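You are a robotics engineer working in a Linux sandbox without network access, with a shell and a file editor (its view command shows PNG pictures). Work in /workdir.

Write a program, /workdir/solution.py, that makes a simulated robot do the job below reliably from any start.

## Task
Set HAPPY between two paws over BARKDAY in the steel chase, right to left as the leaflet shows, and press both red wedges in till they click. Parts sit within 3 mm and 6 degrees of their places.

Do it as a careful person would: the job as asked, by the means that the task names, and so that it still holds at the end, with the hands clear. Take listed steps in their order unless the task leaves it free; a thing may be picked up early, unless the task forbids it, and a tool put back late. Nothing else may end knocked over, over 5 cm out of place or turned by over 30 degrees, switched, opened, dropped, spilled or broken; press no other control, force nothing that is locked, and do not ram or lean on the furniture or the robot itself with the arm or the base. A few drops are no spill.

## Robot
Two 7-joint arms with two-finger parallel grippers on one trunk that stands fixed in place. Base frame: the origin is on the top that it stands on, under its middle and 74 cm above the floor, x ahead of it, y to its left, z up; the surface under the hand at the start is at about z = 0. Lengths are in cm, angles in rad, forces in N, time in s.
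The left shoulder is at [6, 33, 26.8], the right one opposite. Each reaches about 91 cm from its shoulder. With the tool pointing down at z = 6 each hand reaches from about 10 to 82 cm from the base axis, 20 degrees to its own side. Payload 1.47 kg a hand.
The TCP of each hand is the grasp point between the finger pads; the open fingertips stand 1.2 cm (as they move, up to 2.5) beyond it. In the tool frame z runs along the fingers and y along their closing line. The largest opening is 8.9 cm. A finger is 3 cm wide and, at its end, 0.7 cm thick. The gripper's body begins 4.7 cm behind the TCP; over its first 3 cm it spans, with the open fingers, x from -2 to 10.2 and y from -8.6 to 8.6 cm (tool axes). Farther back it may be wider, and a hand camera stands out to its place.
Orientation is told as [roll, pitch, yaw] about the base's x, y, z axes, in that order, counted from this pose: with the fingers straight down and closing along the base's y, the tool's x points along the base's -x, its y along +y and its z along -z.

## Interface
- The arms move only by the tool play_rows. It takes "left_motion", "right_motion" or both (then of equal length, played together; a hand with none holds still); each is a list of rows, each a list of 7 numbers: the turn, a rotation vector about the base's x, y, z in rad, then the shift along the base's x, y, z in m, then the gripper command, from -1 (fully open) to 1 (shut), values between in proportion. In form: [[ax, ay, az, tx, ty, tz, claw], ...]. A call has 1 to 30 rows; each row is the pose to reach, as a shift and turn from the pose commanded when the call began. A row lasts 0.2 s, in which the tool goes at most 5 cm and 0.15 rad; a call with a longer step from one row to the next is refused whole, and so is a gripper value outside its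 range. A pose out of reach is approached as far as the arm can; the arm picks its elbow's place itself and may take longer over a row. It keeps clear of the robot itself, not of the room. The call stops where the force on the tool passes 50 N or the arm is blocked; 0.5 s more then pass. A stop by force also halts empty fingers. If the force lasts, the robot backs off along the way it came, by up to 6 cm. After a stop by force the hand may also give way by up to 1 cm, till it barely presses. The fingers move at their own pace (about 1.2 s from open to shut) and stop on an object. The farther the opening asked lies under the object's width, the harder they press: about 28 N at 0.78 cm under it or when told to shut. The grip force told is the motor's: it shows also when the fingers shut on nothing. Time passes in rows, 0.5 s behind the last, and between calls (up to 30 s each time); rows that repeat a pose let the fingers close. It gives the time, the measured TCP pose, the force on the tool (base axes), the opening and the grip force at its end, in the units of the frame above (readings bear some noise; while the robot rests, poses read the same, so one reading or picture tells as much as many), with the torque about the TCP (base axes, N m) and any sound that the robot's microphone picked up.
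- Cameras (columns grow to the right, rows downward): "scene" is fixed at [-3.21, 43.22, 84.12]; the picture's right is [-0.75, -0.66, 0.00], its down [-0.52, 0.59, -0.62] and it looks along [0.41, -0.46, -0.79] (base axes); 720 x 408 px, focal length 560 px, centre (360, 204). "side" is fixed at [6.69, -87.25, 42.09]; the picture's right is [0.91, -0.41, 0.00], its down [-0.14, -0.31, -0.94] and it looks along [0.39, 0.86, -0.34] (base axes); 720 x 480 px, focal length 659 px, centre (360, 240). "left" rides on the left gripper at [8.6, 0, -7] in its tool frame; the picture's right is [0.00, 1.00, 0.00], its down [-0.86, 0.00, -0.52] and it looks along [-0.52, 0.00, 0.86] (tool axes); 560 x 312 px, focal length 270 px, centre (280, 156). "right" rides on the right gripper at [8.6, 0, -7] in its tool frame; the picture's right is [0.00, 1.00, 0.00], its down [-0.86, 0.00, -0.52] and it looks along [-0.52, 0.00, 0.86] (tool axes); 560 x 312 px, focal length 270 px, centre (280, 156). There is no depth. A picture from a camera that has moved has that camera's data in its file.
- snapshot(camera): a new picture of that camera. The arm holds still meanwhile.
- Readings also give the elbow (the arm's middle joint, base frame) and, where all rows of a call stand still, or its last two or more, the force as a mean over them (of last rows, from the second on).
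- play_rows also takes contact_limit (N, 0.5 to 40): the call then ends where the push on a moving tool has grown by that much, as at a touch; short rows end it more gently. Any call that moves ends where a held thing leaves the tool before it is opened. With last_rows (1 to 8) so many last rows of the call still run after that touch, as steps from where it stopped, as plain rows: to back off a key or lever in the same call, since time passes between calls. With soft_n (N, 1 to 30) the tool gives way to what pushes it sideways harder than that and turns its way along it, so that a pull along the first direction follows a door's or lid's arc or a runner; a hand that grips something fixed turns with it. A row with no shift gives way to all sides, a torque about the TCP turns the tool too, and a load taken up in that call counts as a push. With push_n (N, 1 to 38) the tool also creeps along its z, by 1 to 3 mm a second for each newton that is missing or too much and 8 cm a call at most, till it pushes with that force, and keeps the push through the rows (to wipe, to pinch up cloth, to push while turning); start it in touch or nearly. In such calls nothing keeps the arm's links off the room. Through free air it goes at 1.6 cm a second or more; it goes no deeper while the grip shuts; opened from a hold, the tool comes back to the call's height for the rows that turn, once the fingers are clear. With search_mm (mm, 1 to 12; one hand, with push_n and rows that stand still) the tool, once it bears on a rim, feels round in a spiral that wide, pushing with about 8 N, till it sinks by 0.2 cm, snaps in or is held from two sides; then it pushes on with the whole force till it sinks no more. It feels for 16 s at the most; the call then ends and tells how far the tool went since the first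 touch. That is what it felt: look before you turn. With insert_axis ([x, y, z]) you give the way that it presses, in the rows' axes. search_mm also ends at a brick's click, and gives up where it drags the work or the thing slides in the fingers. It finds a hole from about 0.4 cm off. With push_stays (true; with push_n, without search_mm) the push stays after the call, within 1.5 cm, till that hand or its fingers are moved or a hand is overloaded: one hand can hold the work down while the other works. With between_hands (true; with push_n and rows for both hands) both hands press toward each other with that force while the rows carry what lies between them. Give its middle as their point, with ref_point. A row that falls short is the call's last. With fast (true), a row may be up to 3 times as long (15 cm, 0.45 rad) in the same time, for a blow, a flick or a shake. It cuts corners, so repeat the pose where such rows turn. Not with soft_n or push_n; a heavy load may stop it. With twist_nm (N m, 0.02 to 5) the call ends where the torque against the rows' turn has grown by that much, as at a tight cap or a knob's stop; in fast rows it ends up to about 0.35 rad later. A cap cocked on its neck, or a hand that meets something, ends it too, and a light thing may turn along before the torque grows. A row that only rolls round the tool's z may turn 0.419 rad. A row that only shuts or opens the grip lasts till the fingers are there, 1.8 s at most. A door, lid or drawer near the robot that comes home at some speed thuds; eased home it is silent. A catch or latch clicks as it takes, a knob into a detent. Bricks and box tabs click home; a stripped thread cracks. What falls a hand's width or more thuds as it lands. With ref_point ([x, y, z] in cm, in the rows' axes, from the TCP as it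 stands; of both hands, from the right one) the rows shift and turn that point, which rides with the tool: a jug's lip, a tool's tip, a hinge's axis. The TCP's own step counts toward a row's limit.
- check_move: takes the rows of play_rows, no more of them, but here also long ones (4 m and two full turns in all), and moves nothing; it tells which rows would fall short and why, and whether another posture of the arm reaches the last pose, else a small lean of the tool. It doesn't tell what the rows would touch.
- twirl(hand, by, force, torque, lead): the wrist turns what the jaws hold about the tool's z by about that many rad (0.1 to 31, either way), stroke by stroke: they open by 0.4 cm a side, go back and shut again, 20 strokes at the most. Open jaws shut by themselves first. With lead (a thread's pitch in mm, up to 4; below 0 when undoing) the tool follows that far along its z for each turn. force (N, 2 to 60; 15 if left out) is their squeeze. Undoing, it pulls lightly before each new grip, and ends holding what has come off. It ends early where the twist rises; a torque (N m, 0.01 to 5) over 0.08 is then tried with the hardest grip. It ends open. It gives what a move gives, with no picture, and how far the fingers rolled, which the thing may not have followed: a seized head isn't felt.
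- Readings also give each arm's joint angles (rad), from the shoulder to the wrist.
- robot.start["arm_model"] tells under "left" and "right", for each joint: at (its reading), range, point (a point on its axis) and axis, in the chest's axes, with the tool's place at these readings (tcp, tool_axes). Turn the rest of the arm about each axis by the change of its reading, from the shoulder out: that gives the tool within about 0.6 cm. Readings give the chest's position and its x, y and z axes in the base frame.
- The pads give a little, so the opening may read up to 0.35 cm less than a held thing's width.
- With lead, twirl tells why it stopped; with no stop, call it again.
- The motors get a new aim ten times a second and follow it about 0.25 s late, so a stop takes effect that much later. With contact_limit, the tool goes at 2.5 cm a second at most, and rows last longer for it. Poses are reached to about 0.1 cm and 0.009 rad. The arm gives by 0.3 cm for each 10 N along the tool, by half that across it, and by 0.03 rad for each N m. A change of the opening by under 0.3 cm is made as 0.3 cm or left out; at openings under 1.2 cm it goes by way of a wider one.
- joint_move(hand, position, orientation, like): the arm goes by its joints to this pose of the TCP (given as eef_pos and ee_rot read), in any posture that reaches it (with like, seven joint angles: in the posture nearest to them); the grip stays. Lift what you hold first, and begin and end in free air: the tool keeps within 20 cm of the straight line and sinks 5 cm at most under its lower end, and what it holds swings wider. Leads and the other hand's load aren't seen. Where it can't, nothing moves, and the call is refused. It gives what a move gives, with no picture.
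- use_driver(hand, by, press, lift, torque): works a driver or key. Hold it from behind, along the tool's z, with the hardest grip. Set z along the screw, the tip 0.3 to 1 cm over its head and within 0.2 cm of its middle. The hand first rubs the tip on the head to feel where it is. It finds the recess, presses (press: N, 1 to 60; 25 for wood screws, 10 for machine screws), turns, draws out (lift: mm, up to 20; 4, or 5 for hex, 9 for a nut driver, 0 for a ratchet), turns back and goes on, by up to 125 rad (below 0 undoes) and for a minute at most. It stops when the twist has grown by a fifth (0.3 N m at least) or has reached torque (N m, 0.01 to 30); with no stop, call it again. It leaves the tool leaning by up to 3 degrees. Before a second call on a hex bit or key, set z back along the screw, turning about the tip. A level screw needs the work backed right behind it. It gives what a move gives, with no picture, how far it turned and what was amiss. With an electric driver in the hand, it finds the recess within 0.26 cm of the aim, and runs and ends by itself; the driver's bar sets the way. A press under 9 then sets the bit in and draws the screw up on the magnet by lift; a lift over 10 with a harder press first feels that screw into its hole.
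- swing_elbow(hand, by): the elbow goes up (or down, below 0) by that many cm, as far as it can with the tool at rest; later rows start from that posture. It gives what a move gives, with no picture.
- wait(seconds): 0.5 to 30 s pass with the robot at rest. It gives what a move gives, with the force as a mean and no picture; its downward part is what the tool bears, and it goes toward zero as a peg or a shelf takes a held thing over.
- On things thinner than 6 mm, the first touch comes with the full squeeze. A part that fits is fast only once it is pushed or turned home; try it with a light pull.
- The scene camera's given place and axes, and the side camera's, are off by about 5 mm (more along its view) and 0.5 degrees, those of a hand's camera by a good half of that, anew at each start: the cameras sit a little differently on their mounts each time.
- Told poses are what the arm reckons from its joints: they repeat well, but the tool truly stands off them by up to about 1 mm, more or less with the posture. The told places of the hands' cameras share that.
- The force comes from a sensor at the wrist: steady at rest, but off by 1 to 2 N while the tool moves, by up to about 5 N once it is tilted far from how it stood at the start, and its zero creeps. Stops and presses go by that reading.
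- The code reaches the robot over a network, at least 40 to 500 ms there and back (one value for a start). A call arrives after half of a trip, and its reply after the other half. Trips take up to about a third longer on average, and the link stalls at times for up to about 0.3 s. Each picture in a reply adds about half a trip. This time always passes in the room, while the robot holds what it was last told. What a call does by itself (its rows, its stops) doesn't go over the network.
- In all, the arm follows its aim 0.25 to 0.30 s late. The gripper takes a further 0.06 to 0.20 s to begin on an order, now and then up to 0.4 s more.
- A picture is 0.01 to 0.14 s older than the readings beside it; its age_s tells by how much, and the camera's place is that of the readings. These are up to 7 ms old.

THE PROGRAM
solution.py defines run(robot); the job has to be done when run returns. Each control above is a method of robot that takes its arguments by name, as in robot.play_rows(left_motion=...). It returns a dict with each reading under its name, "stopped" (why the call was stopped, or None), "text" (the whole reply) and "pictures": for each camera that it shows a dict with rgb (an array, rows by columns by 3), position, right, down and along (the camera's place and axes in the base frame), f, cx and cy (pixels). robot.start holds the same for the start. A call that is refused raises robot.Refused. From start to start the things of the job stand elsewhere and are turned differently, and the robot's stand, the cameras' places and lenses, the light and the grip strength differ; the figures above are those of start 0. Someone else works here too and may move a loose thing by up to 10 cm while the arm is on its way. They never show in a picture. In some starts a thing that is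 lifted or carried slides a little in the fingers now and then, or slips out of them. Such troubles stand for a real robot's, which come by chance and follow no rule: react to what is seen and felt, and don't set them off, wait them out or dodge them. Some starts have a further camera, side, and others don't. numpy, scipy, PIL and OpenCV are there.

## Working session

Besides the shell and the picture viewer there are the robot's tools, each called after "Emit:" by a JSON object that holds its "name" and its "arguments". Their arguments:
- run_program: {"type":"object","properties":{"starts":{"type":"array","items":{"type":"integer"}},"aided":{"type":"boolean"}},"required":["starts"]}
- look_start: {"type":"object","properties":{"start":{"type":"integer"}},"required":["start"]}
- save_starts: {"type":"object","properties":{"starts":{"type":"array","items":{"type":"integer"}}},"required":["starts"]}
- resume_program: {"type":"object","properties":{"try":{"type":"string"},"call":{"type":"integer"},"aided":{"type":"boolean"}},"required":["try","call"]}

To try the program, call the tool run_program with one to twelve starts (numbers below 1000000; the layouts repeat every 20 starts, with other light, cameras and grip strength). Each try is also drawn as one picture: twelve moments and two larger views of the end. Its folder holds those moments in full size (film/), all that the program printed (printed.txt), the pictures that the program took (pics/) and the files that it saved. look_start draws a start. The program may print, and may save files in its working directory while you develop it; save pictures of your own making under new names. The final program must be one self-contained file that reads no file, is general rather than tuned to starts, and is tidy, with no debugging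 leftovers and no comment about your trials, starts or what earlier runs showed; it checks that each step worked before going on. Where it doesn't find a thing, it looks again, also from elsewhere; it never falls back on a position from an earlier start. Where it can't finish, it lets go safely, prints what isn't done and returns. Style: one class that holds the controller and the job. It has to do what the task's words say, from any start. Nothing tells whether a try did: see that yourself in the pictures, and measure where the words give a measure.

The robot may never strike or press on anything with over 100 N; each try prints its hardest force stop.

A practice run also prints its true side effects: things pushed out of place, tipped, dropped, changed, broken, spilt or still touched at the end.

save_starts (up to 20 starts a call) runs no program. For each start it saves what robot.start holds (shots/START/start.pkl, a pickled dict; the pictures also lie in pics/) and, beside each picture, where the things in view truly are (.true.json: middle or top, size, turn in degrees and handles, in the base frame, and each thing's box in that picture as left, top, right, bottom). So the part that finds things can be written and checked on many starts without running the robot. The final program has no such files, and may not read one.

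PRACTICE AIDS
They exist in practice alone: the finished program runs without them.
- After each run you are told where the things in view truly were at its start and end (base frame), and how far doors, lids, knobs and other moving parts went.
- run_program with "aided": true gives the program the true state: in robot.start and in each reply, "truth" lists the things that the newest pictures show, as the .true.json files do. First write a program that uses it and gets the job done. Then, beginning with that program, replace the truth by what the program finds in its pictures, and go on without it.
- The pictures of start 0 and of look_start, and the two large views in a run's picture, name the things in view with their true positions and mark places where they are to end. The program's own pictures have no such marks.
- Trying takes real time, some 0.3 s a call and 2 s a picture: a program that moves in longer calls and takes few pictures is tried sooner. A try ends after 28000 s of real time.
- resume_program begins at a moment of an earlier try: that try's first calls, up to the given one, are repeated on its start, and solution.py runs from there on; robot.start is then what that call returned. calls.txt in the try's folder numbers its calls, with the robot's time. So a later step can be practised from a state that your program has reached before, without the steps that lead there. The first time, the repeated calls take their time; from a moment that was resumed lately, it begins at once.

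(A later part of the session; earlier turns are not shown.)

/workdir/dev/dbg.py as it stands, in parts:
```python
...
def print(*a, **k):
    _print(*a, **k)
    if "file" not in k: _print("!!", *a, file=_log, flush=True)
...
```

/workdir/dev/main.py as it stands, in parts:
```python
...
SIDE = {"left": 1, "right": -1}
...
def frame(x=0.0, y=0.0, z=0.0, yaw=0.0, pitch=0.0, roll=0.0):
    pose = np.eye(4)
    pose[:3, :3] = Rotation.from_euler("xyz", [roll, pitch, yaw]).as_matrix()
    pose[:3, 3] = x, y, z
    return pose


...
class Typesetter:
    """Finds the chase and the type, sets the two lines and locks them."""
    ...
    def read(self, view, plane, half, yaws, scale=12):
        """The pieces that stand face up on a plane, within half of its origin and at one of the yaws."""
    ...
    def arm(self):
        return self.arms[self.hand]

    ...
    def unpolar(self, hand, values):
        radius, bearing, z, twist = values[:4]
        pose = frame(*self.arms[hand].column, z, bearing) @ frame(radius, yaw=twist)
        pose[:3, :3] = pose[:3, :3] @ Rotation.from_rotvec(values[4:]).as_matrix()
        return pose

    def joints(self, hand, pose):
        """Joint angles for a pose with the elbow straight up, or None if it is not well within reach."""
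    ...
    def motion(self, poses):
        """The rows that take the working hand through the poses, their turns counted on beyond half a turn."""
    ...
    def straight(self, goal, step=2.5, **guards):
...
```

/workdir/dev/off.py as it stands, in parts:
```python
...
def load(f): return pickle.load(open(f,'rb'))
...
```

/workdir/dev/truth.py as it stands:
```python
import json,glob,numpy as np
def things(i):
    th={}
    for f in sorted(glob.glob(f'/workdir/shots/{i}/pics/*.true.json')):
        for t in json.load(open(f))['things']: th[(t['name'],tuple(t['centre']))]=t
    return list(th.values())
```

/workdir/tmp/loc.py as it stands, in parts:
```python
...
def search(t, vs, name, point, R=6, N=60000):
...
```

View /workdir/runs/021_start52/film.png

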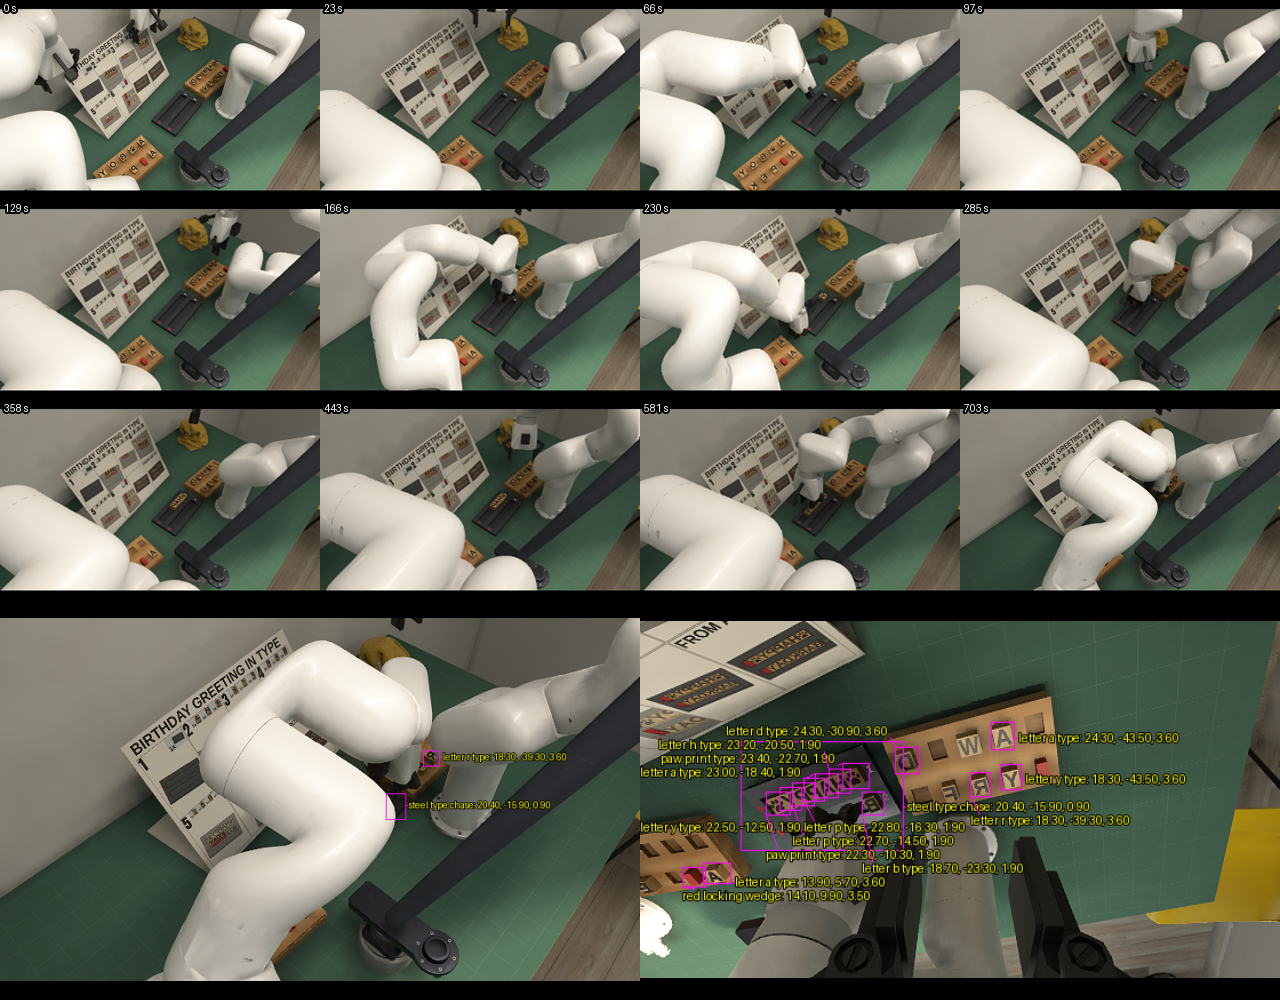

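```bash
cd /workdir; export PYTHONPATH=dev:tmp:$PYTHONPATH; cat > tmp/g6.py <<'EOF'
from off import *
import re
for run in ['021_start52','020_start12','019_start32','017_start32','015_start32']:
    L=open(f'runs/{run}/log.txt').read().split('\n')
    ks=[k for k,l in enumerate(L) if l.startswith('== PLAN B') and 'None' in l]
    if not ks: continue
    seg=L[ks[0]:ks[0]+24]
    n=[int(m[1]) for l in seg if (m:=re.search(r'PIC (\d+) .*insert',l))][0]
    d=load(f'runs/{run}/{n:03d}.pkl')['last']
    print(run,n,[(h,np.round(d[h+'_eef_pos'],1).tolist(),np.round(d[h+'_ee_rot'],2).tolist(),np.round(d[h+'_joint angles'],2).tolist(),d[h+'_elbow']) for h in SIDE])
    for l in seg:
        if 'release' in l or 'travel' in l: print('   ',l[:150])
EOF
python tmp/g6.py; grep -h "meet the\|would meet" runs/0{14,15,16,17,18,19,20,21}*/log.txt | grep -o "^#[0-9]* [A-Z0-9.]* \(. \)\?[a-z_>]*\|the arm would meet[a-z ']*" | paste - - | awk '{$1="";print}' | sed 's/^ [0-9.]* //' | sort | uniq -c | sort -rn | head -20
```

```text
021_start52 54 [('left', [18.8, -22.7, 10.5], [-0.0, 0.0, 1.66], [1.84, 0.55, -0.58, 1.77, 0.36, 0.94, -0.36], [3.7, 14.01, 49.6]), ('right', [30.0, -39.7, 34.0], [0.0, -0.0, 2.87], [-0.27, -0.78, -0.0, 2.36, -0.0, 1.56, 0.0], [-10.3, -28.5, 51.29])]
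    #324 678.0 l fill>insert>travel [ 18.75 -22.7   10.53] [-0.    0.    1.67] F [0.0, -0.3, -0.1] op 2.53 j3 -0.6 
    #330 690.6 l insert>release>set_opening [ 18.65 -22.56   4.39] [-0.    0.    1.67] F [0.2, -0.1, 0.4] op 3.52 j3 -0.5 
    #331 692.3 l fill>insert>release [ 18.68 -22.58   8.37] [-0.    0.    1.67] F [0.2, -0.2, -0.1] op 3.52 j3 -0.5  left hand out of reach, approached as
020_start12 70 [('left', [18.6, -22.6, 10.5], [-0.0, 0.0, 1.66], [1.16, 0.47, 0.22, 1.79, -0.13, 0.89, -0.05], [12.1, 16.11, 50.49]), ('right', [30.1, -39.6, 34.0], [-0.0, 0.0, 2.88], [-0.17, -0.78, -0.06, 2.36, -0.04, 1.56, 0.04], [-10.8, -30.49, 51.29])]
    #412 903.9 l fill>insert>travel [ 18.63 -22.55  10.49] [-0.    0.    1.66] F [0.5, 0.8, 0.9] op 2.52 j3 0.2 
    #418 916.5 l insert>release>set_opening [ 18.62 -22.77   4.5 ] [0.   0.01 1.66] F [0.4, 0.4, 0.1] op 3.53 j3 0.2 
    #419 918.7 l fill>insert>release [ 18.6  -22.75  10.52] [0.   0.01 1.66] F [0.6, 0.0, 0.3] op 3.53 j3 0.2 
019_start32 42 [('left', [18.4, -22.7, 10.5], [0.0, 0.01, 1.66], [0.94, 0.51, 0.47, 1.78, -0.28, 0.91, 0.05], [14.89, 16.71, 49.98]), ('right', [30.1, -39.6, 34.0], [-0.0, 0.0, 2.88], [-0.16, -0.78, -0.07, 2.36, -0.04, 1.56, 0.05], [-10.81, -30.6, 51.31])]
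    #245 437.2 r use>park>travel [ 30.13 -39.64  34.01] [-0.01 -0.    2.88] F [0.0, 0.0, 0.0] op 3.52 j3 -0.1 
    #247 441.8 l fill>pick>travel [20.46 14.28 10.42] [0.01 0.01 1.5 ] F [0.4, -0.1, 0.1] op 3.52 j3 0.2 
    #254 453.2 l fill>insert>travel [ 18.45 -22.72  10.5 ] [0.   0.01 1.66] F [0.3, 0.0, 0.0] op 2.52 j3 0.5 
    #260 464.0 l insert>release>set_opening [ 18.52 -22.74   4.46] [ 0.   -0.    1.66] F [0.3, 0.0, 0.0] op 3.52 j3 0.4 
    #261 465.8 l insert>release>straight [ 18.58 -22.72  10.54] [0.   0.   1.66] F [0.3, 0.2, -0.1] op 3.52 j3 0.5 
      6 l calibrate>view_of>travel the arm would meet the other arm
      1 l get_bearings>survey>travel the arm would meet the other arm
      1  arm would meet the robot's body #341 CHECK pick>travel>way_to
      1  arm would meet the other arm #893 1856.5 r fill>fetch>pick
      1  arm would meet the other arm #886 CHECK fill>fetch>way_to
      1  arm would meet the other arm #464 CHECK fill>fetch>way_to
      1  arm would meet the other arm #463 CHECK fill>fetch>way_to
      1  arm would meet the other arm #462 CHECK fill>fetch>way_to
      1  arm would meet the other arm #461 CHECK fill>fetch>way_to
      1  arm would meet the other arm #460 CHECK fill>fetch>way_to
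      1  arm would meet the other arm #345 CHECK pick>travel>way_to
      1  arm would meet the other arm #344 CHECK pick>travel>way_to
      1  arm would meet the other arm #343 CHECK pick>travel>way_to
      1  arm would meet the other arm #342 CHECK pick>travel>way_to
      1  arm would meet the other arm #341 703.2 l withdraw>park>rise
      1  arm would meet the other arm #340 702.1 l free_hand>rise
      1  arm would meet the other arm #339 701.0 l compose>free_hand>rise
      1  arm would meet the other arm #338 699.9 l compose>free_hand>rise
      1  arm would meet the other arm #337 698.9 l compose>free_hand>rise
      1  arm would meet the other arm #336 697.8 l compose>free_hand>risegrep: runs/016*/log.txt: No such file or directory
```

```bash
cd /workdir; cp solution.py dev/sol_021.py; grep -n "" runs/021_start52/calls.txt | sed -n '322,334p' | cut -c1-150; cat > solution.py <<'EOF'
import numpy as np
def run(robot):
    def show(tag,o): print(tag,o['time'],o['left_eef_pos'],o['left_ee_rot'],o['left_joint angles'],o['left_elbow'],o['left_opening'],[l[:200] for l in o['text'].split('\n') if not l.startswith(('left_','right_','chest','time'))])
    show('start',robot.start)
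    def probe():
        out=[]
        for dx,dy in ((0,0),(-.005,-.005),(-.01,-.01),(-.015,-.015),(-.02,-.02)):
            g=1-2*3.52/8.9
            rows=[[0,0,0,0,0,-.03,g],[0,0,0,dx,dy,-.06,g],[0,0,0,dx,dy,-.04,g],[0,0,0,dx,dy,-.02,g],[0,0,0,dx,dy,0,g]]
            out.append('short' not in robot.check_move(left_motion=rows)['text'].replace('No row would fall short',''))
        print(out, robot.check_move(left_motion=rows)['text'][-200:])
    probe()
    for by in (10,10):
        show('swing',robot.swing_elbow(hand='left',by=by)); probe()
    g=1-2*3.52/8.9
    show('down',robot.play_rows(left_motion=[[0,0,0,0,0.001,-.01,g],[0,0,0,0,0.001,-.02,g]]))
    show('up',robot.play_rows(left_motion=[[0,0,0,0,0,.01,g],[0,0,0,0,0,.02,g]]))
EOF
```

```text
322:322 672.6 s play_rows
323:323 673.0 s check_move
324:324 678.0 s play_rows
325:325 678.3 s snapshot
326:326 680.5 s play_rows
327:327 685.3 s play_rows
328:328 686.5 s play_rows
329:329 689.0 s play_rows
330:330 690.6 s play_rows
331:331 692.3 s play_rows
332:332 693.4 s play_rows
333:333 694.4 s play_rows
334:334 695.6 s play_rows
```

Emit:
{"name": "resume_program", "arguments": {"try": "021_start52", "call": 324, "aided": false}}

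```text
start 52: the program ran to its end; ended at 689 s after 22 calls; force stops 0; side effects: none; picture: runs/022_start52/film.png
truly, at the start (base frame, cm): steel type chase middle [20.4, -15.9, 0.9], turned -85.0 degrees; paw print type middle [20.1, 9.5, 3.6], turned -94.0 degrees; letter h type middle [24.2, -47.7, 3.6], turned -90.0 degrees; letter a type middle [19.8, 5.3, 3.6], turned -94.0 degrees; letter p type middle [14.4, 14.1, 3.6], turned -94.0 degrees; letter p type middle [24.3, -35.1, 3.6], turned -90.0 degrees; letter y type middle [21.0, 22.0, 3.6], turned -94.0 degrees; paw print type middle [18.4, -30.9, 3.6], turned -90.0 degrees; letter b type middle [20.4, 13.7, 3.6], turned -94.0 degrees; letter a type middle [13.8, 5.7, 3.6], turned -94.0 degrees; letter r type middle [18.3, -39.3, 3.6], turned -90.0 degrees; letter k type middle [15.0, 22.5, 3.6], turned -94.0 degrees; letter d type middle [24.4, -30.9, 3.6], turned -90.0 degrees; letter a type middle [24.3, -43.5, 3.6], turned -90.0 degrees; letter y type middle [18.3, -43.5, 3.6], turned -90.0 degrees; red locking wedge middle [14.1, 9.9, 3.5], turned -94.0 degrees
truly, at the end (base frame, cm): steel type chase middle [20.4, -15.9, 0.9], turned -85.0 degrees; paw print type middle [23.4, -22.7, 1.9], turned -85.0 degrees; letter h type middle [23.2, -20.5, 1.9], turned -85.0 degrees; letter a type middle [23.0, -18.4, 1.9], turned -85.0 degrees; letter p type middle [22.8, -16.3, 1.9], turned -85.0 degrees; letter p type middle [22.7, -14.5, 1.9], turned -85.0 degrees; letter y type middle [22.5, -12.5, 1.9], turned -85.0 degrees; paw print type middle [22.3, -10.3, 1.9], turned -85.0 degrees; letter b type middle [18.7, -21.9, 2.2], turned -85.0 degrees; letter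 a type middle [13.9, 5.7, 3.6], turned -94.0 degrees; letter r type middle [18.3, -39.3, 3.6], turned -90.0 degrees; letter k type middle [15.0, 22.4, 3.6], turned -94.0 degrees; letter d type middle [24.3, -30.9, 3.6], turned -90.0 degrees; letter a type middle [24.3, -43.5, 3.6], turned -90.0 degrees; letter y type middle [18.3, -43.5, 3.6], turned -90.0 degrees; red locking wedge middle [14.1, 9.9, 3.5], turned -94.0 degrees
start 678.0 [18.75, -22.69, 10.54] [-0.002, 0.002, 1.665] [1.841, 0.545, -0.579, 1.768, 0.358, 0.935, -0.363] [3.71, 14.0, 49.6] 2.53 ["left joints allow a turn about the tool's z of: [0.524, -3.142]"]
[True, False, False, False, False] 5 (row 2: the arm would meet the other arm; short by 3.5 cm and 0.0 rad; no clear posture reaches the last pose from here; it does with the tool turned by [-0.209, 0.175, 0.0] rad about the base axes)
swing 681.4 [18.77, -22.65, 10.53] [-0.002, 0.002, 1.665] [1.716, 0.508, -0.429, 1.773, 0.257, 0.915, -0.298] [5.5, 14.5, 50.11] 2.53 ['left hand out of reach, approached as far as the arm can: row 1']
[True, False, False, False, False] 5 (row 2: the arm would meet the other arm; short by 3.1 cm and 0.0 rad; no clear posture reaches the last pose from here; it does with the tool turned by [-0.209, 0.175, 0.0] rad about the base axes)
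swing 684.6 [18.76, -22.66, 10.54] [-0.002, 0.002, 1.665] [1.717, 0.508, -0.429, 1.773, 0.257, 0.915, -0.298] [5.5, 14.5, 50.11] 2.53 ['left hand out of reach, approached as far as the arm can: row 1']
[True, False, False, False, False] 5 (row 2: the arm would meet the other arm; short by 3.1 cm and 0.0 rad; no clear posture reaches the last pose from here; it does with the tool turned by [-0.209, 0.175, 0.0] rad about the base axes)
down 688.0 [18.73, -22.55, 8.55] [0.0, 0.002, 1.665] [1.707, 0.534, -0.414, 1.792, 0.271, 0.869, -0.307] [5.49, 13.8, 49.6] 3.52 ["left joints allow a turn about the tool's z of: [0.524, -3.665]"]
up 689.3 [18.76, -22.53, 10.55] [-0.002, 0.002, 1.665] [1.709, 0.501, -0.419, 1.78, 0.25, 0.911, -0.295] [5.59, 14.6, 50.2] 3.52 ["left joints allow a turn about the tool's z of: [0.524, -3.665]"]
```

```bash
cd /workdir; cp dev/main.py solution.py; cat >> solution.py <<'EOF'
import pickle,re
def run(robot):
    class R:
        def __getattr__(s,n): return getattr(robot,n)
    r=R(); r.start=dict(robot.start)
    if 'arm_model' not in r.start: print('no model'); return
    t=Typesetter(r); t.hand='left'; t.arm.opening=2.0
    B=frame(18.65,-22.6,0,1.665); away=np.array([12.65,10.4,0])/16.4
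    def probe(tag):
        out=[]; t.hand='left'; t.arm.opening=3.52
        for z in (4.4,6.5,8.5,10.5,13):
            P=[frame(*(away*(3-0.25*k)+[0,0,z]))@B for k in range(29)]
            txt=robot.check_move(**t.motion(P))['text']
            m=re.search(r'left hand would fall short.*?(\d+)',txt)
            out.append(None if not m else 0.25*(int(m[1])-2)-3)
        t.arm.opening=0
        print(tag,'j3',t.state['left_joint angles'][2],'right j1,j3',t.state['right_joint angles'][0],t.state['right_joint angles'][2],out)
    t.arm.opening=0
    t.straight(frame(*(away*6+[0,0,14]))@B)
    for like in (None,0.0,0.5):
        if like is not None:
            t.hand='left'; g=frame(24,-8,22,1.665); t.straight(g); j=t.joints('left',g); j[2]=like; j[0]-=like*1.0
            t.state=robot.joint_move(hand='left',position=g[:3,3].tolist(),orientation=[0,0,1.665],like=j.tolist()); t.arm.aim=g
            t.straight(frame(*(away*6+[0,0,14]))@B)
        for rad,b,z in ((25,-0.26,34),(25,-0.1,34),(25,0.05,34),(25,-0.6,34),(25,-1.2,34)):
            t.hand='right'; t.arm.opening=8.9
            try: t.straight(t.unpolar('right',[rad,b,z,np.pi,0,0,0]))
            except RuntimeError as e: print(e)
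            probe((rad,b,z))
EOF
```

```text
(no output)
```

Emit:
{"name": "resume_program", "arguments": {"try": "021_start52", "call": 324, "aided": false}}

```text
start 52: the program ran to its end; ended at 751 s after 97 calls; force stops 0; side effects: type b is still touched; picture: runs/023_start52/film.png
truly, at the start (base frame, cm): steel type chase middle [20.4, -15.9, 0.9], turned -85.0 degrees; paw print type middle [20.1, 9.5, 3.6], turned -94.0 degrees; letter h type middle [24.2, -47.7, 3.6], turned -90.0 degrees; letter a type middle [19.8, 5.3, 3.6], turned -94.0 degrees; letter p type middle [14.4, 14.1, 3.6], turned -94.0 degrees; letter p type middle [24.3, -35.1, 3.6], turned -90.0 degrees; letter y type middle [21.0, 22.0, 3.6], turned -94.0 degrees; paw print type middle [18.4, -30.9, 3.6], turned -90.0 degrees; letter b type middle [20.4, 13.7, 3.6], turned -94.0 degrees; letter a type middle [13.8, 5.7, 3.6], turned -94.0 degrees; letter r type middle [18.3, -39.3, 3.6], turned -90.0 degrees; letter k type middle [15.0, 22.5, 3.6], turned -94.0 degrees; letter d type middle [24.4, -30.9, 3.6], turned -90.0 degrees; letter a type middle [24.3, -43.5, 3.6], turned -90.0 degrees; letter y type middle [18.3, -43.5, 3.6], turned -90.0 degrees; red locking wedge middle [14.1, 9.9, 3.5], turned -94.0 degrees
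truly, at the end (base frame, cm): steel type chase middle [20.4, -15.9, 0.9], turned -85.0 degrees; paw print type middle [23.4, -22.7, 1.9], turned -85.0 degrees; letter h type middle [23.2, -20.5, 1.9], turned -85.0 degrees; letter a type middle [23.0, -18.4, 1.9], turned -85.0 degrees; letter p type middle [22.8, -16.3, 1.9], turned -85.0 degrees; letter p type middle [22.7, -14.5, 1.9], turned -85.0 degrees; letter y type middle [22.5, -12.5, 1.9], turned -85.0 degrees; paw print type middle [22.3, -10.3, 1.9], turned -85.0 degrees; letter b type middle [23.3, -19.6, 11.5], turned -85.0 degrees; letter a type middle [13.9, 5.7, 3.6], turned -94.0 degrees; letter r type middle [18.3, -39.3, 3.6], turned -90.0 degrees; letter k type middle [15.0, 22.4, 3.6], turned -94.0 degrees; letter d type middle [24.3, -30.9, 3.6], turned -90.0 degrees; letter a type middle [24.3, -43.5, 3.6], turned -90.0 degrees; letter y type middle [18.3, -43.5, 3.6], turned -90.0 degrees; red locking wedge middle [14.1, 9.9, 3.5], turned -94.0 degrees
(25, -0.26, 34) j3 -0.627 right j1,j3 -0.262 0.003 [2.0, 1.0, 0.25, 0.25, 0.75]
(25, -0.1, 34) j3 -0.627 right j1,j3 -0.183 0.052 [2.75, 1.75, 1.0, 1.0, 1.5]
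(25, 0.05, 34) j3 -0.627 right j1,j3 -0.112 0.101 [3.5, 2.5, 1.75, 1.5, 2.25]
(25, -0.6, 34) j3 -0.627 right j1,j3 -0.41 -0.119 [0.5, -0.25, -1.0, -1.0, -0.5]
(25, -1.2, 34) j3 -0.627 right j1,j3 -0.7 -0.3 [-1.0, -1.0, -1.75, -2.0, -2.0]
(25, -0.26, 34) j3 0.009 right j1,j3 -0.255 0.0 [1.5, 1.0, 0.25, 0.0, 0.75]
(25, -0.1, 34) j3 0.009 right j1,j3 -0.178 0.052 [2.75, 1.75, 0.75, 0.75, 1.25]
(25, 0.05, 34) j3 0.009 right j1,j3 -0.105 0.099 [3.5, 2.5, 1.5, 1.5, 2.0]
(25, -0.6, 34) j3 0.009 right j1,j3 -0.403 -0.12 [0.5, -0.25, -1.0, -1.25, -0.5]
(25, -1.2, 34) j3 0.009 right j1,j3 -0.691 -0.307 [-1.0, -1.0, -1.75, -2.0, -2.0]
(25, -0.26, 34) j3 0.468 right j1,j3 -0.248 -0.005 [1.75, 1.0, 0.0, 0.0, 0.5]
(25, -0.1, 34) j3 0.468 right j1,j3 -0.19 0.058 [2.5, 1.5, 0.75, 0.75, 1.25]
(25, 0.05, 34) j3 0.468 right j1,j3 -0.117 0.105 [3.25, 2.25, 1.5, 1.5, 2.0]
(25, -0.6, 34) j3 0.468 right j1,j3 -0.417 -0.112 [0.5, -0.25, -1.0, -1.25, -0.5]
(25, -1.2, 34) j3 0.468 right j1,j3 -0.703 -0.297 [-1.0, -1.0, -1.75, -2.0, -2.0]
```

```bash
cd /workdir; c() { cut -c1-150 | sed 's/compose>//; s/\[[^]]*\] F/F/; s/ j3 [-0-9.]*//'; }; echo 41; sed -n '514,560p' runs/021_start41/log.txt | c; echo 50;  sed -n '478,527p' runs/021_start50/log.txt | c
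```

```text
41
   proof True [(0.03, -0.06), (0.03, 0.01), (0.01, -0.01), (0.05, -0.04), (0.0, -0.0), (0.02, -0.04), (0.02, 0.01), (0.05, -0.01), (0.01, 0.01), (-0.0
#403 692.0 r lock>travel [26.87  2.24 10.49] F [-0.2, 0.5, 0.0] op 0.0 
#404 693.2 r lock [26.82  2.15  6.39] F [-0.4, 0.6, 0.2] op 0.0 
#405 695.4 r lock>feed [26.86  2.24  5.37] F [-0.1, 0.3, 0.8] op 0.0 TOUCH
   feed left 0.52
#406 696.4 r lock>press [26.87  2.25  5.36] F [-0.3, 0.1, 2.6] op 0.0 
#407 697.5 r lock>press [26.87  2.25  5.35] F [-0.9, -0.3, 6.8] op 0.0 
#408 698.5 r lock>press [26.87  2.25  5.35] F [-1.7, -1.1, 8.9] op 0.0 
#409 699.6 r lock>press [26.86  2.25  5.34] F [-2.2, -1.4, 12.9] op 0.0 
#410 700.6 r lock>press [26.84  2.25  5.33] F [-1.6, -2.8, 14.9] op 0.0 
#411 701.7 r lock>press [26.83  2.24  5.32] F [-1.4, -1.6, 17.5] op 0.0 
#412 702.8 r lock>press [26.82  2.24  5.3 ] F [-2.2, -2.5, 20.1] op 0.0 
#413 703.8 r lock>press [26.84  2.22  5.25] F [-1.2, -1.0, 20.5] op 0.0  heard: snap
#414 705.4 r lock>press [26.81  2.2   5.34] F [-0.2, 0.4, 0.0] op 0.0  heard: pop
#415 707.1 r lock>rise [26.87  2.2  10.5 ] F [-0.2, 0.4, -0.1] op 0.0  heard: snap
#416 708.5 r lock>set_opening [26.86  2.19 10.48] F [-0.3, 0.4, -0.2] op 3.99 
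#418 710.5 r proof_read>find_chase>view_of [33.07 -3.58 16.72] F [-0.2, 0.2, -0.1] op 3.99 
#419 PIC 065 right proof_read>find_chase>view_of
   chase [0.01 0.   0.   0.05]
   read Y:0.93/1.00 A:0.93/0.97 Y:0.93/1.00 D:0.92/1.00 wedge:0.92/1.00 A:0.92/0.98 A:0.92/1.00 P:0.92/0.77 H:0.91/1.00 wedge:0.91/1.00 paw:0.91/1.00 
   proof True [(0.03, -0.07), (0.03, -0.01), (0.02, -0.03), (0.06, -0.04), (0.02, -0.03), (0.02, -0.04), (0.02, 0.01), (0.05, 0.01), (0.01, -0.0), (-0
#421 715.6 r withdraw>park>travel [ 30.67 -36.77  34.01] F [-0.1, 0.4, -0.3] op 3.99 
50
#374 677.1 r lock>feed [ 37.18 -10.84   5.37] F [0.0, 0.1, 0.4] op 0.0 TOUCH
   feed left 0.52
#375 678.1 r lock>press [ 37.19 -10.83   5.36] F [0.0, 0.1, 4.1] op 0.0 
#376 679.1 r lock>press [ 37.2  -10.82   5.35] F [-0.6, -0.4, 6.4] op 0.0 
#377 680.1 r lock>press [ 37.21 -10.81   5.35] F [-1.7, -1.3, 9.1] op 0.0 
#378 681.1 r lock>press [ 37.21 -10.83   5.34] F [-2.0, -1.7, 13.0] op 0.0 
#379 682.1 r lock>press [ 37.2  -10.84   5.34] F [-1.3, -0.9, 14.1] op 0.0 
#380 683.2 r lock>press [ 37.21 -10.84   5.33] F [-2.9, -2.2, 19.0] op 0.0 
#381 684.2 r lock>press [ 37.19 -10.86   5.33] F [-1.3, -0.9, 19.2] op 0.0 
#382 685.2 r lock>press [ 37.19 -10.86   5.32] F [-3.0, -2.1, 24.0] op 0.0 
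#383 686.2 r lock>press [ 37.14 -10.86   5.23] F [-0.3, 0.5, 22.5] op 0.0  heard: snap
#384 687.8 r lock>press [ 37.14 -10.89   5.34] F [0.1, 0.0, 0.0] op 0.0  heard: pop
#385 689.4 r lock>rise [ 37.11 -10.92  10.48] F [0.2, 0.0, -0.2] op 0.0  heard: snap
#386 690.9 r lock>set_opening [ 37.11 -10.91  10.47] F [0.3, 0.0, -0.1] op 4.0 
#388 693.8 r fill>fetch [ 34.92 -36.13  10.47] F [0.3, 0.3, -0.1] op 3.48 
== PLAN wedge ('right', 6) from [ 35.08 -37.07   3.45 -79.52] up [0. 0. 1.] [29.08  5.    0.    0.  ] goal None
#389 PIC 062 right fill>fetch>pick
   read wedge:0.98/1.00
   spot [ 0.08 -0.02  0.   -0.61]
#390 695.2 r fill>fetch>pick [ 34.92 -36.2    8.26] F [0.2, 0.1, 0.0] op 3.48 
#391 698.2 r fetch>pick>feed [ 34.93 -36.21   6.06] F [0.3, 0.0, 0.0] op 3.48 
   feed left 0.0
#392 699.6 r fetch>pick>set_opening [ 34.93 -36.2    6.06] F [0.4, 0.0, 0.2] op 2.52 
#393 701.2 r fill>fetch>pick [ 34.89 -36.19  10.55] F [0.0, -0.1, -0.1] op 2.52 
#395 706.8 r fill>insert>travel [40.54 -7.33 10.5 ] F [0.1, -0.2, -0.1] op 2.52 
#396 PIC 063 right fill>insert
   chase [ 0.03  0.02  0.   -0.14]
#397 708.4 r fill>insert [40.8  -7.7   7.51] F [0.3, 0.0, -0.2] op 2.52 
#398 711.0 r fill>insert>feed [40.88 -7.64  5.81] F [0.3, -0.1, -0.1] op 2.52 
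   feed left 0.0
#399 713.3 r fill>insert>feed [40.46 -7.41  5.84] F [1.7, -1.1, -0.1] op 2.52 TOUCH
   feed left 0.5
#400 715.5 r insert>sink>feed [40.49 -7.45  4.47] F [1.3, -0.8, 0.7] op 2.52 TOUCH
   feed left 0.5
#401 716.5 r insert>release>set_opening [40.42 -7.39  4.48] F [0.3, -0.1, -0.1] op 3.52 
#402 718.4 r fill>insert>release [40.41 -7.4  10.56] F [0.2, 0.0, -0.2] op 3.52 
#404 723.1 r proof_read>find_chase>view_of [28.73 -9.35 16.68] F [0.4, 0.0, -0.1] op 3.52 
#405 PIC 064 right proof_read>find_chase>view_of
   chase [-0.04 -0.    0.    0.12]
   read H:0.94/1.00 A:0.94/0.92 Y:0.93/0.92 D:0.92/1.00 A:0.92/0.98 R:0.92/1.00 A:0.91/0.98 K:0.90/1.00 B:0.90/1.00 Y:0.90/0.98 paw:0.90/1.00 P:0.89/0
#407 725.6 r proof_read>find_chase>view_of [ 30.92 -10.39  16.7 ] F [0.0, 0.1, -0.2] op 3.52 
#408 PIC 065 right proof_read>find_chase>view_of
   chase [ 0.02 -0.    0.    0.04]
   read H:0.94/1.00 A:0.93/0.95 A:0.93/0.98 Y:0.93/0.90 R:0.93/1.00 A:0.92/0.98 B:0.91/1.00 K:0.91/0.97 D:0.91/0.99 Y:0.91/0.98 paw:0.89/1.00 P:0.89/0
#410 727.5 r proof_read>find_chase>view_of [ 31.01 -10.32  16.68] F [0.0, 0.0, -0.1] op 3.52 
#411 PIC 066 right proof_read>find_chase>view_of
   chase [-0.02 -0.    0.   -0.02]
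   read H:0.94/1.00 Y:0.93/0.94 A:0.93/1.00 R:0.93/1.00 A:0.93/0.98 A:0.92/0.92 D:0.91/0.99 K:0.91/0.97 B:0.91/1.00 Y:0.90/1.00 paw:0.90/1.00 P:0.90/1
   proof False [(0.0, 0.0), (0.0, -0.06), (-0.01, 0.01), (-0.03, -0.07), (0.03, -0.03), (-0.0, -0.03), (-0.03, -0.1), (-0.0, 0.0), (0.01, 0.01), (-0.0
!! Setback: the lines are not as they were set
```

```bash
cd /workdir; for f in runs/0{0,1,2}*/log.txt; do s=$(grep -o "heard: .*" $f | cut -c8-40 | tr '\n' '|'); case "$s" in *pop*) echo "$f $s";; esac; done; grep -ho "heard: .*" runs/*/log.txt | sort | uniq -c; grep -l "pop" runs/*/printed.txt runs/*/calls.txt 2>/dev/null | head; for s in 41 48 50 58 43 53 59; do echo $s; grep -B1 -A1 "heard" runs/021_start$s/log.txt | cut -c1-150 | sed 's/compose>//; s/\] \[[^]]*\] F/] F/; s/ j3 [-0-9.]*//; s/op 0.0//' | grep "^#" | awk '{printf "%s %s %s %s %s %s | ", $4, $(NF>12?NF-5:NF-3), $(NF>12?NF-4:NF-2),$(NF-2),$(NF-1),$NF}'; echo; done | cut -c1-700
```

```text
runs/021_start41/log.txt snap|snap|pop|snap|
runs/021_start48/log.txt snap|pop|snap|snap|
runs/021_start50/log.txt snap|pop|snap|snap|
runs/021_start58/log.txt snap|pop|snap|snap|
      4 heard: pop
     61 heard: snap
41
lock>press F [-2.8, [-2.8, 1.9, 30.9] | lock>press F [-1.2, 28.6] heard: snap | lock>press F [-0.6, [-0.6, 0.5, 0.5] | lock>press F [-2.2, [-2.2, -2.5, 20.1] | lock>press F [-1.2, 20.5] heard: snap | lock>press F [-0.2, 0.0] heard: pop | lock>rise F [-0.2, -0.1] heard: snap | lock>set_opening F [-0.3, -0.2] op 3.99 | 
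48
lock>press F [-1.7, [-1.7, 1.1, 20.0] | lock>press F [-2.1, 22.4] heard: snap | lock>press F [-0.6, -0.1] heard: pop | lock>rise F [-0.4, 0.0] heard: snap | lock>set_opening F [-0.4, -0.3] op 4.0 | lock>press F [-0.4, [-0.4, -0.2, 28.8] | lock>press F [2.5, 29.0] heard: snap | lock>press F [1.1, [1.1, -0.5, -0.1] | 
50
lock>press F [-3.0, [-3.0, -2.1, 24.0] | lock>press F [-0.3, 22.5] heard: snap | lock>press F [0.1, 0.0] heard: pop | lock>rise F [0.2, -0.2] heard: snap | lock>set_opening F [0.3, -0.1] op 4.0 | lock>press F [-1.2, [-1.2, -1.6, 24.9] | lock>press F [-1.1, 26.9] heard: snap | lock>press F [0.0, [0.0, -0.4, -0.2] | 
58
lock>press F [-2.2, [-2.2, -2.6, 20.7] | lock>press F [-0.2, 19.5] heard: snap | lock>press F [0.5, 0.2] heard: pop | lock>rise F [0.3, 0.2] heard: snap | lock>set_opening F [0.4, 0.0] op 4.0 | lock>press 5.3 ] [-2.7, -2.0, 19.5] | lock>press F [-1.3, 19.6] heard: snap | lock>press F [0.7, [0.7, 0.0, 0.4] | 
43
lock>press F [-1.2, [-1.2, -2.5, 28.4] | lock>press F [-0.2, 28.4] heard: snap | lock>press F [0.6, [0.6, -0.7, -0.1] | lock>press F [-0.6, [-0.6, -3.5, 22.4] | lock>press F [-0.7, 22.8] heard: snap | lock>press F [0.4, [0.4, -0.9, 0.0] | 
53
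lock>press F [-2.0, [-2.0, -2.9, 19.0] | lock>press F [-1.1, 21.1] heard: snap | lock>press F [0.4, [0.4, -0.2, 0.0] | lock>press F [-1.3, [-1.3, -2.3, 25.8] | lock>press F [-1.9, 28.2] heard: snap | lock>press F [0.3, [0.3, -0.2, 0.2] | 
59
lock>press F [-0.5, [-0.5, 0.4, 24.6] | lock>press F [-2.5, 26.8] heard: snap | lock>press F [-0.5, [-0.5, -0.3, 0.6] | lock>press F [-2.3, [-2.3, -2.2, 27.7] | lock>press F [-0.5, 26.8] heard: snap | lock>press F [0.1, [0.1, 0.4, 0.4] | grep: runs/00*/log.txt: No such file or directory
```

```bash
cd /workdir; export PYTHONPATH=dev:tmp:$PYTHONPATH; c() { cut -c1-170 | sed 's/compose>//; s/\] \[[^]]*\] F/] F/; s/ j3 [-0-9.]*//'; }; grep -n "SEEK\|^!!" runs/021_start{44,46,47,50,55}/log.txt | cut -d/ -f2- | sed 's/log.txt//; s/array//g' | cut -c1-190; echo 55; sed -n '346,367p' runs/021_start55/log.txt | c; echo 47; sed -n '418,433p' runs/021_start47/log.txt | c; echo 50; sed -n '655,668p' runs/021_start50/log.txt | c; echo 46;  sed -n '544,552p' runs/021_start46/log.txt | c
```

```text
021_start44/:334:!! Setback: stopped in row 25 (left hand): the held thing left the tool; the commanded pose is now the measured one
021_start44/:381:== SEEK B at [ 24.7  -10.61   2.  ] 5 views -> ('B', 0.82, ([  24.71,   -9.35,    2.34, -115.67]), 'up', ([ 0.03, -0.61, -0.79]), False)
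021_start44/:408:== SEEK B at [25. -1.  2.] 5 views -> ('B', 0.85, ([24.32, -0.82,  1.26, 68.82]), 'up', ([0., 1., 0.]), False)
021_start44/:441:== SEEK B at [25. -1.  2.] 5 views -> ('B', 0.86, ([24.79, -0.89,  1.16, 68.97]), 'up', ([-0., -0.,  1.]), True)
021_start44/:771:!! Setback: stopped in row 5 (left hand): the held thing left the tool; the commanded pose is now the measured one
021_start44/:832:== SEEK wedge at [25.09 -0.19  2.  ] 5 views -> ('wedge', 0.76, ([24.65, -3.08,  0.7 , 73.12]), 'up', ([ 1.,  0., -0.]), False)
021_start44/:862:== SEEK wedge at [31.  0.  2.] 5 views -> ('wedge', 0.85, ([31.  , -0.15,  0.7 , 73.54]), 'up', ([ 1.,  0., -0.]), False)
021_start44/:893:== SEEK wedge at [25. -1.  2.] 5 views -> ('wedge', 0.98, ([  24.99,   -0.93,    1.05, -175.06]), 'up', ([0., 0., 1.]), True)
021_start46/:552:!! Setback: the fingers did not shut on the wedge
021_start46/:602:== SEEK wedge at [ 24.24 -17.98   2.  ] 5 views -> ('wedge', 0.9, ([  18.08,  -18.23,    1.05, -113.79]), 'up', ([-0.,  0.,  1.]), True)
021_start47/:94:!! Setback: stopped in row 18 (right hand): the held thing left the tool; the commanded pose is now the measured one
021_start47/:146:== SEEK paw at [26.83 -3.58  2.  ] 5 views -> ('paw', 0.9, ([ 26.12,  -0.71,   2.96, 165.8 ]), 'up', ([0., 0., 1.]), True)
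021_start47/:433:!! Setback: the B is not seen in its place
021_start47/:503:== SEEK B at [21.02  4.97  2.  ] 5 views -> ('B', 0.89, ([ 20.92,   5.03,   1.87, 151.72]), 'up', ([-0.,  0.,  1.]), True)
021_start47/:560:!! Setback: stopped in row 18 (right hand): the held thing left the tool; the commanded pose is now the measured one
021_start47/:628:== SEEK A at [28.89  0.51  2.  ] 5 views -> ('A', 0.81, ([ 26.36,   2.  ,   2.36, -46.72]), 'up', ([-0.01,  0.68,  0.73]), False)
021_start47/:656:== SEEK A at [28. 10.  2.] 5 views -> ('A', 0.91, ([ 28.07,  10.07,   1.17, 132.35]), 'up', ([0., 0., 1.]), True)
021_start47/:845:!! Setback: the fingers did not shut on the Y
021_start47/:917:== SEEK Y at [ 23.04 -11.2    2.  ] 5 views -> None
021_start47/:929:== SEEK Y at [27.57 -6.17  3.67] 5 views -> None
021_start47/:942:== SEEK Y at [ 14.11 -11.27   1.32] 5 views -> ('Y', 0.9, ([  13.42,  -11.55,    1.17, -100.58]), 'up', ([0., 0., 1.]), True)
021_start50/:527:!! Setback: the lines are not as they were set
021_start50/:585:== SEEK wedge at [39.69 -6.85  2.  ] 5 views -> ('wedge', 0.63, ([ 40.07,  -7.02,   2.05, -35.67]), 'up', ([0.91, 0.  , 0.42]), False)
021_start50/:613:== SEEK wedge at [ 23. -14.   2.] 5 views -> ('wedge', 0.82, ([ 23.09, -14.21,   0.7 , -71.46]), 'up', ([-1.,  0.,  0.]), False)
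021_start50/:641:== SEEK wedge at [ 23. -14.   2.] 5 views -> ('wedge', 0.95, ([ 22.92, -13.81,   1.05, -71.98]), 'up', ([ 0., -0.,  1.]), True)
021_start50/:681:!! Setback: the lines are not as they were set
021_start50/:747:== SEEK wedge at [38.76 -6.57  2.  ] 5 views -> ('wedge', 0.72, ([ 38.38,  -6.2 ,   2.16, 145.15]), 'up', ([1., 0., 0.]), False)
021_start50/:776:== SEEK wedge at [ 26. -14.   2.] 5 views -> ('wedge', 0.82, ([ 26.  , -13.9 ,   0.7 , -33.97]), 'up', ([1., 0., 0.]), False)
021_start50/:805:== SEEK wedge at [ 26. -14.   2.] 5 views -> ('wedge', 0.96, ([ 26.  , -14.01,   1.05, -33.99]), 'up', ([ 0., -0.,  1.]), True)
021_start50/:817:== SEEK Y at [ 26. -14.   2.] 5 views -> ('Y', 0.7, ([ 21.59,  -9.84,   1.26, 111.06]), 'up', ([-0., -1., -0.]), False)
021_start50/:847:== SEEK Y at [22. 11.  2.] 5 views -> ('Y', 0.83, ([ 22.41,  11.11,   1.26, -69.53]), 'up', ([-0., -1.,  0.]), False)
021_start50/:882:== SEEK Y at [22. 11.  2.] 5 views -> ('Y', 0.93, ([ 21.76,  11.01,   1.17, 145.  ]), 'up', ([ 0., -0.,  1.]), True)
021_start55/:367:!! Setback: the K is not seen in its place
021_start55/:426:== SEEK K at [33.84 -7.51  2.  ] 5 views -> ('K', 0.88, ([  33.87,   -7.44,    2.02, -153.92]), 'up', ([-0.,  0.,  1.]), True)
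55
#271 456.6 l fetch>pick>feed [35.84 23.47  6.08] F [0.3, -0.7, 0.8] op 3.51 
   feed left 0.0
#272 457.9 l fetch>pick>set_opening [35.85 23.44  6.09] F [-0.1, 0.0, 1.0] op 2.54 
#273 459.5 l fill>fetch>pick [35.84 23.44 10.57] F [0.4, -0.6, 0.7] op 2.54 
#275 462.7 l fill>insert>travel [36.39 -6.3  10.48] F [0.2, -0.3, 0.8] op 2.54 
#276 PIC 048 left fill>insert
   chase [-0.09  0.12  0.   -0.13]
#277 464.5 l fill>insert [33.94 -7.48  7.57] F [0.3, -0.6, 1.0] op 2.54 
#278 468.1 l insert>sink>feed [33.94 -7.44  5.08] F [0.2, 0.2, 0.6] op 2.54 TOUCH
#279 469.1 l insert>sink>feed [33.95 -7.47  5.13] F [0.1, -0.3, 1.0] op 2.54 
#280 470.4 l insert>sink>feed [33.93 -7.45  5.09] F [0.0, -0.1, 1.2] op 2.54 TOUCH
   feed left 1.12
#281 488.0 l fill>insert>sink [34.37 -7.3   4.36] F [-6.0, 17.2, 14.6] op 2.54  the left tool went since the first touch: [0.43, 0.17, -0.02]
#282 489.0 l fill>insert [34.37 -7.3   4.36] F [-6.2, 17.3, 14.7] op 2.54 
#283 490.6 l fill>insert>feed [34.33 -7.28  4.35] F [-0.5, 0.0, 1.5] op 2.54 TOUCH
   feed left 1.27
#284 491.9 l insert>release>set_opening [34.36 -7.27  4.35] F [0.4, -0.6, 0.8] op 3.51 
#285 493.7 l fill>insert>release [34.31 -7.25 10.43] F [0.5, -0.6, 0.7] op 3.51 
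#286 PIC 049 left fill>confirm
   read R:0.94/1.00 K:0.83/0.92
   spot None
!! Setback: the K is not seen in its place
47
#354 718.0 l fill>fetch>pick [28.22 10.9  10.49] F [-0.3, -0.3, 0.2] op 2.55 
#356 723.0 l fill>insert>travel [29.29 -0.24 10.49] F [-0.3, -0.6, 0.3] op 2.55 
#357 PIC 057 left fill>insert
   chase [ 0.1  -0.11  0.   -0.32]
#358 726.1 l fill>insert [21.65  4.62  7.59] F [-0.4, -0.7, 0.3] op 2.55 
#359 730.5 l insert>sink>feed [21.53  4.55  4.42] F [-3.6, -2.0, 2.1] op 2.55 TOUCH
   feed left 0.45
#360 731.7 l fill>insert [21.54  4.55  4.42] F [-3.1, -2.0, 2.0] op 2.55 
#361 732.9 l fill>insert>feed [21.53  4.55  4.46] F [-1.2, -1.5, 0.4] op 2.55 TOUCH
   feed left 1.28
#362 734.1 l insert>release>set_opening [21.59  4.59  4.46] F [-0.5, -0.6, 0.3] op 3.54 
#363 736.1 l fill>insert>release [21.6   4.64 10.55] F [-0.6, -0.5, 0.1] op 3.54 
#364 PIC 058 left fill>confirm
   read B:0.80/0.90
   spot [-0.38 -0.03  0.    0.29]
!! Setback: the B is not seen in its place
50
   chase [-0.08 -0.19  0.   -0.15]
#547 981.6 r fill>insert [40.88 -7.72  7.56] F [-0.1, 0.2, -0.3] op 2.52 
#548 984.2 r fill>insert>feed [40.95 -7.68  5.76] F [-0.2, 0.1, -0.3] op 2.52 
   feed left 0.0
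#549 987.2 r fill>insert>feed [40.12 -7.09  5.78] F [0.1, 0.1, -0.3] op 2.52 
   feed left 0.0
#550 989.3 r insert>sink>feed [40.12 -7.16  4.83] F [-0.2, -0.2, 0.4] op 2.52 TOUCH
#551 990.3 r insert>sink>feed [40.12 -7.16  4.83] F [-0.1, 0.0, 0.1] op 2.52 
#552 991.5 r insert>sink>feed [40.12 -7.16  4.83] F [-0.4, -0.4, 0.7] op 2.52 TOUCH
   feed left 0.86
#553 1008.7 r fill>insert>sink [39.54 -7.16  4.71] F [-0.8, 1.1, 8.2] op 2.52  the right tool went since the first touch: [-0.59, 0.01, -0.11]
#554 1010.4 r insert>release>set_opening [39.52 -7.17  4.7 ] F [0.1, -0.1, -0.1] op 3.52 
#555 1012.0 r fill>insert>release [39.44 -7.3  10.1 ] F [-0.1, 0.4, -0.1] op 3.52 
#557 1016.7 r proof_read>find_chase>view_of [28.85 -9.43 16.67] F [0.2, 0.2, -0.4] op 3.52 
46
== PLAN wedge ('left', 1) from [  24.    -18.      1.05 -114.83] up [-0.  0.  1.] [53.4   2.36  0.    0.  ] goal None
#427 PIC 066 left fill>fetch>pick
   read wedge:0.97/1.00
   spot [-0.12  0.21  0.   -0.69]
#428 838.3 l fill>fetch>pick [ 24.65 -17.11   5.91] F [0.2, 0.1, 0.1] op 3.52 
#429 841.5 l fetch>pick>feed [ 24.67 -17.14   3.74] F [0.3, 0.4, 0.1] op 3.52 
   feed left 0.0
#430 843.2 l fetch>pick>set_opening [ 24.66 -17.13   3.74] F [0.2, 0.2, 0.2] op 0.0 
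!! Setback: the fingers did not shut on the wedge
```

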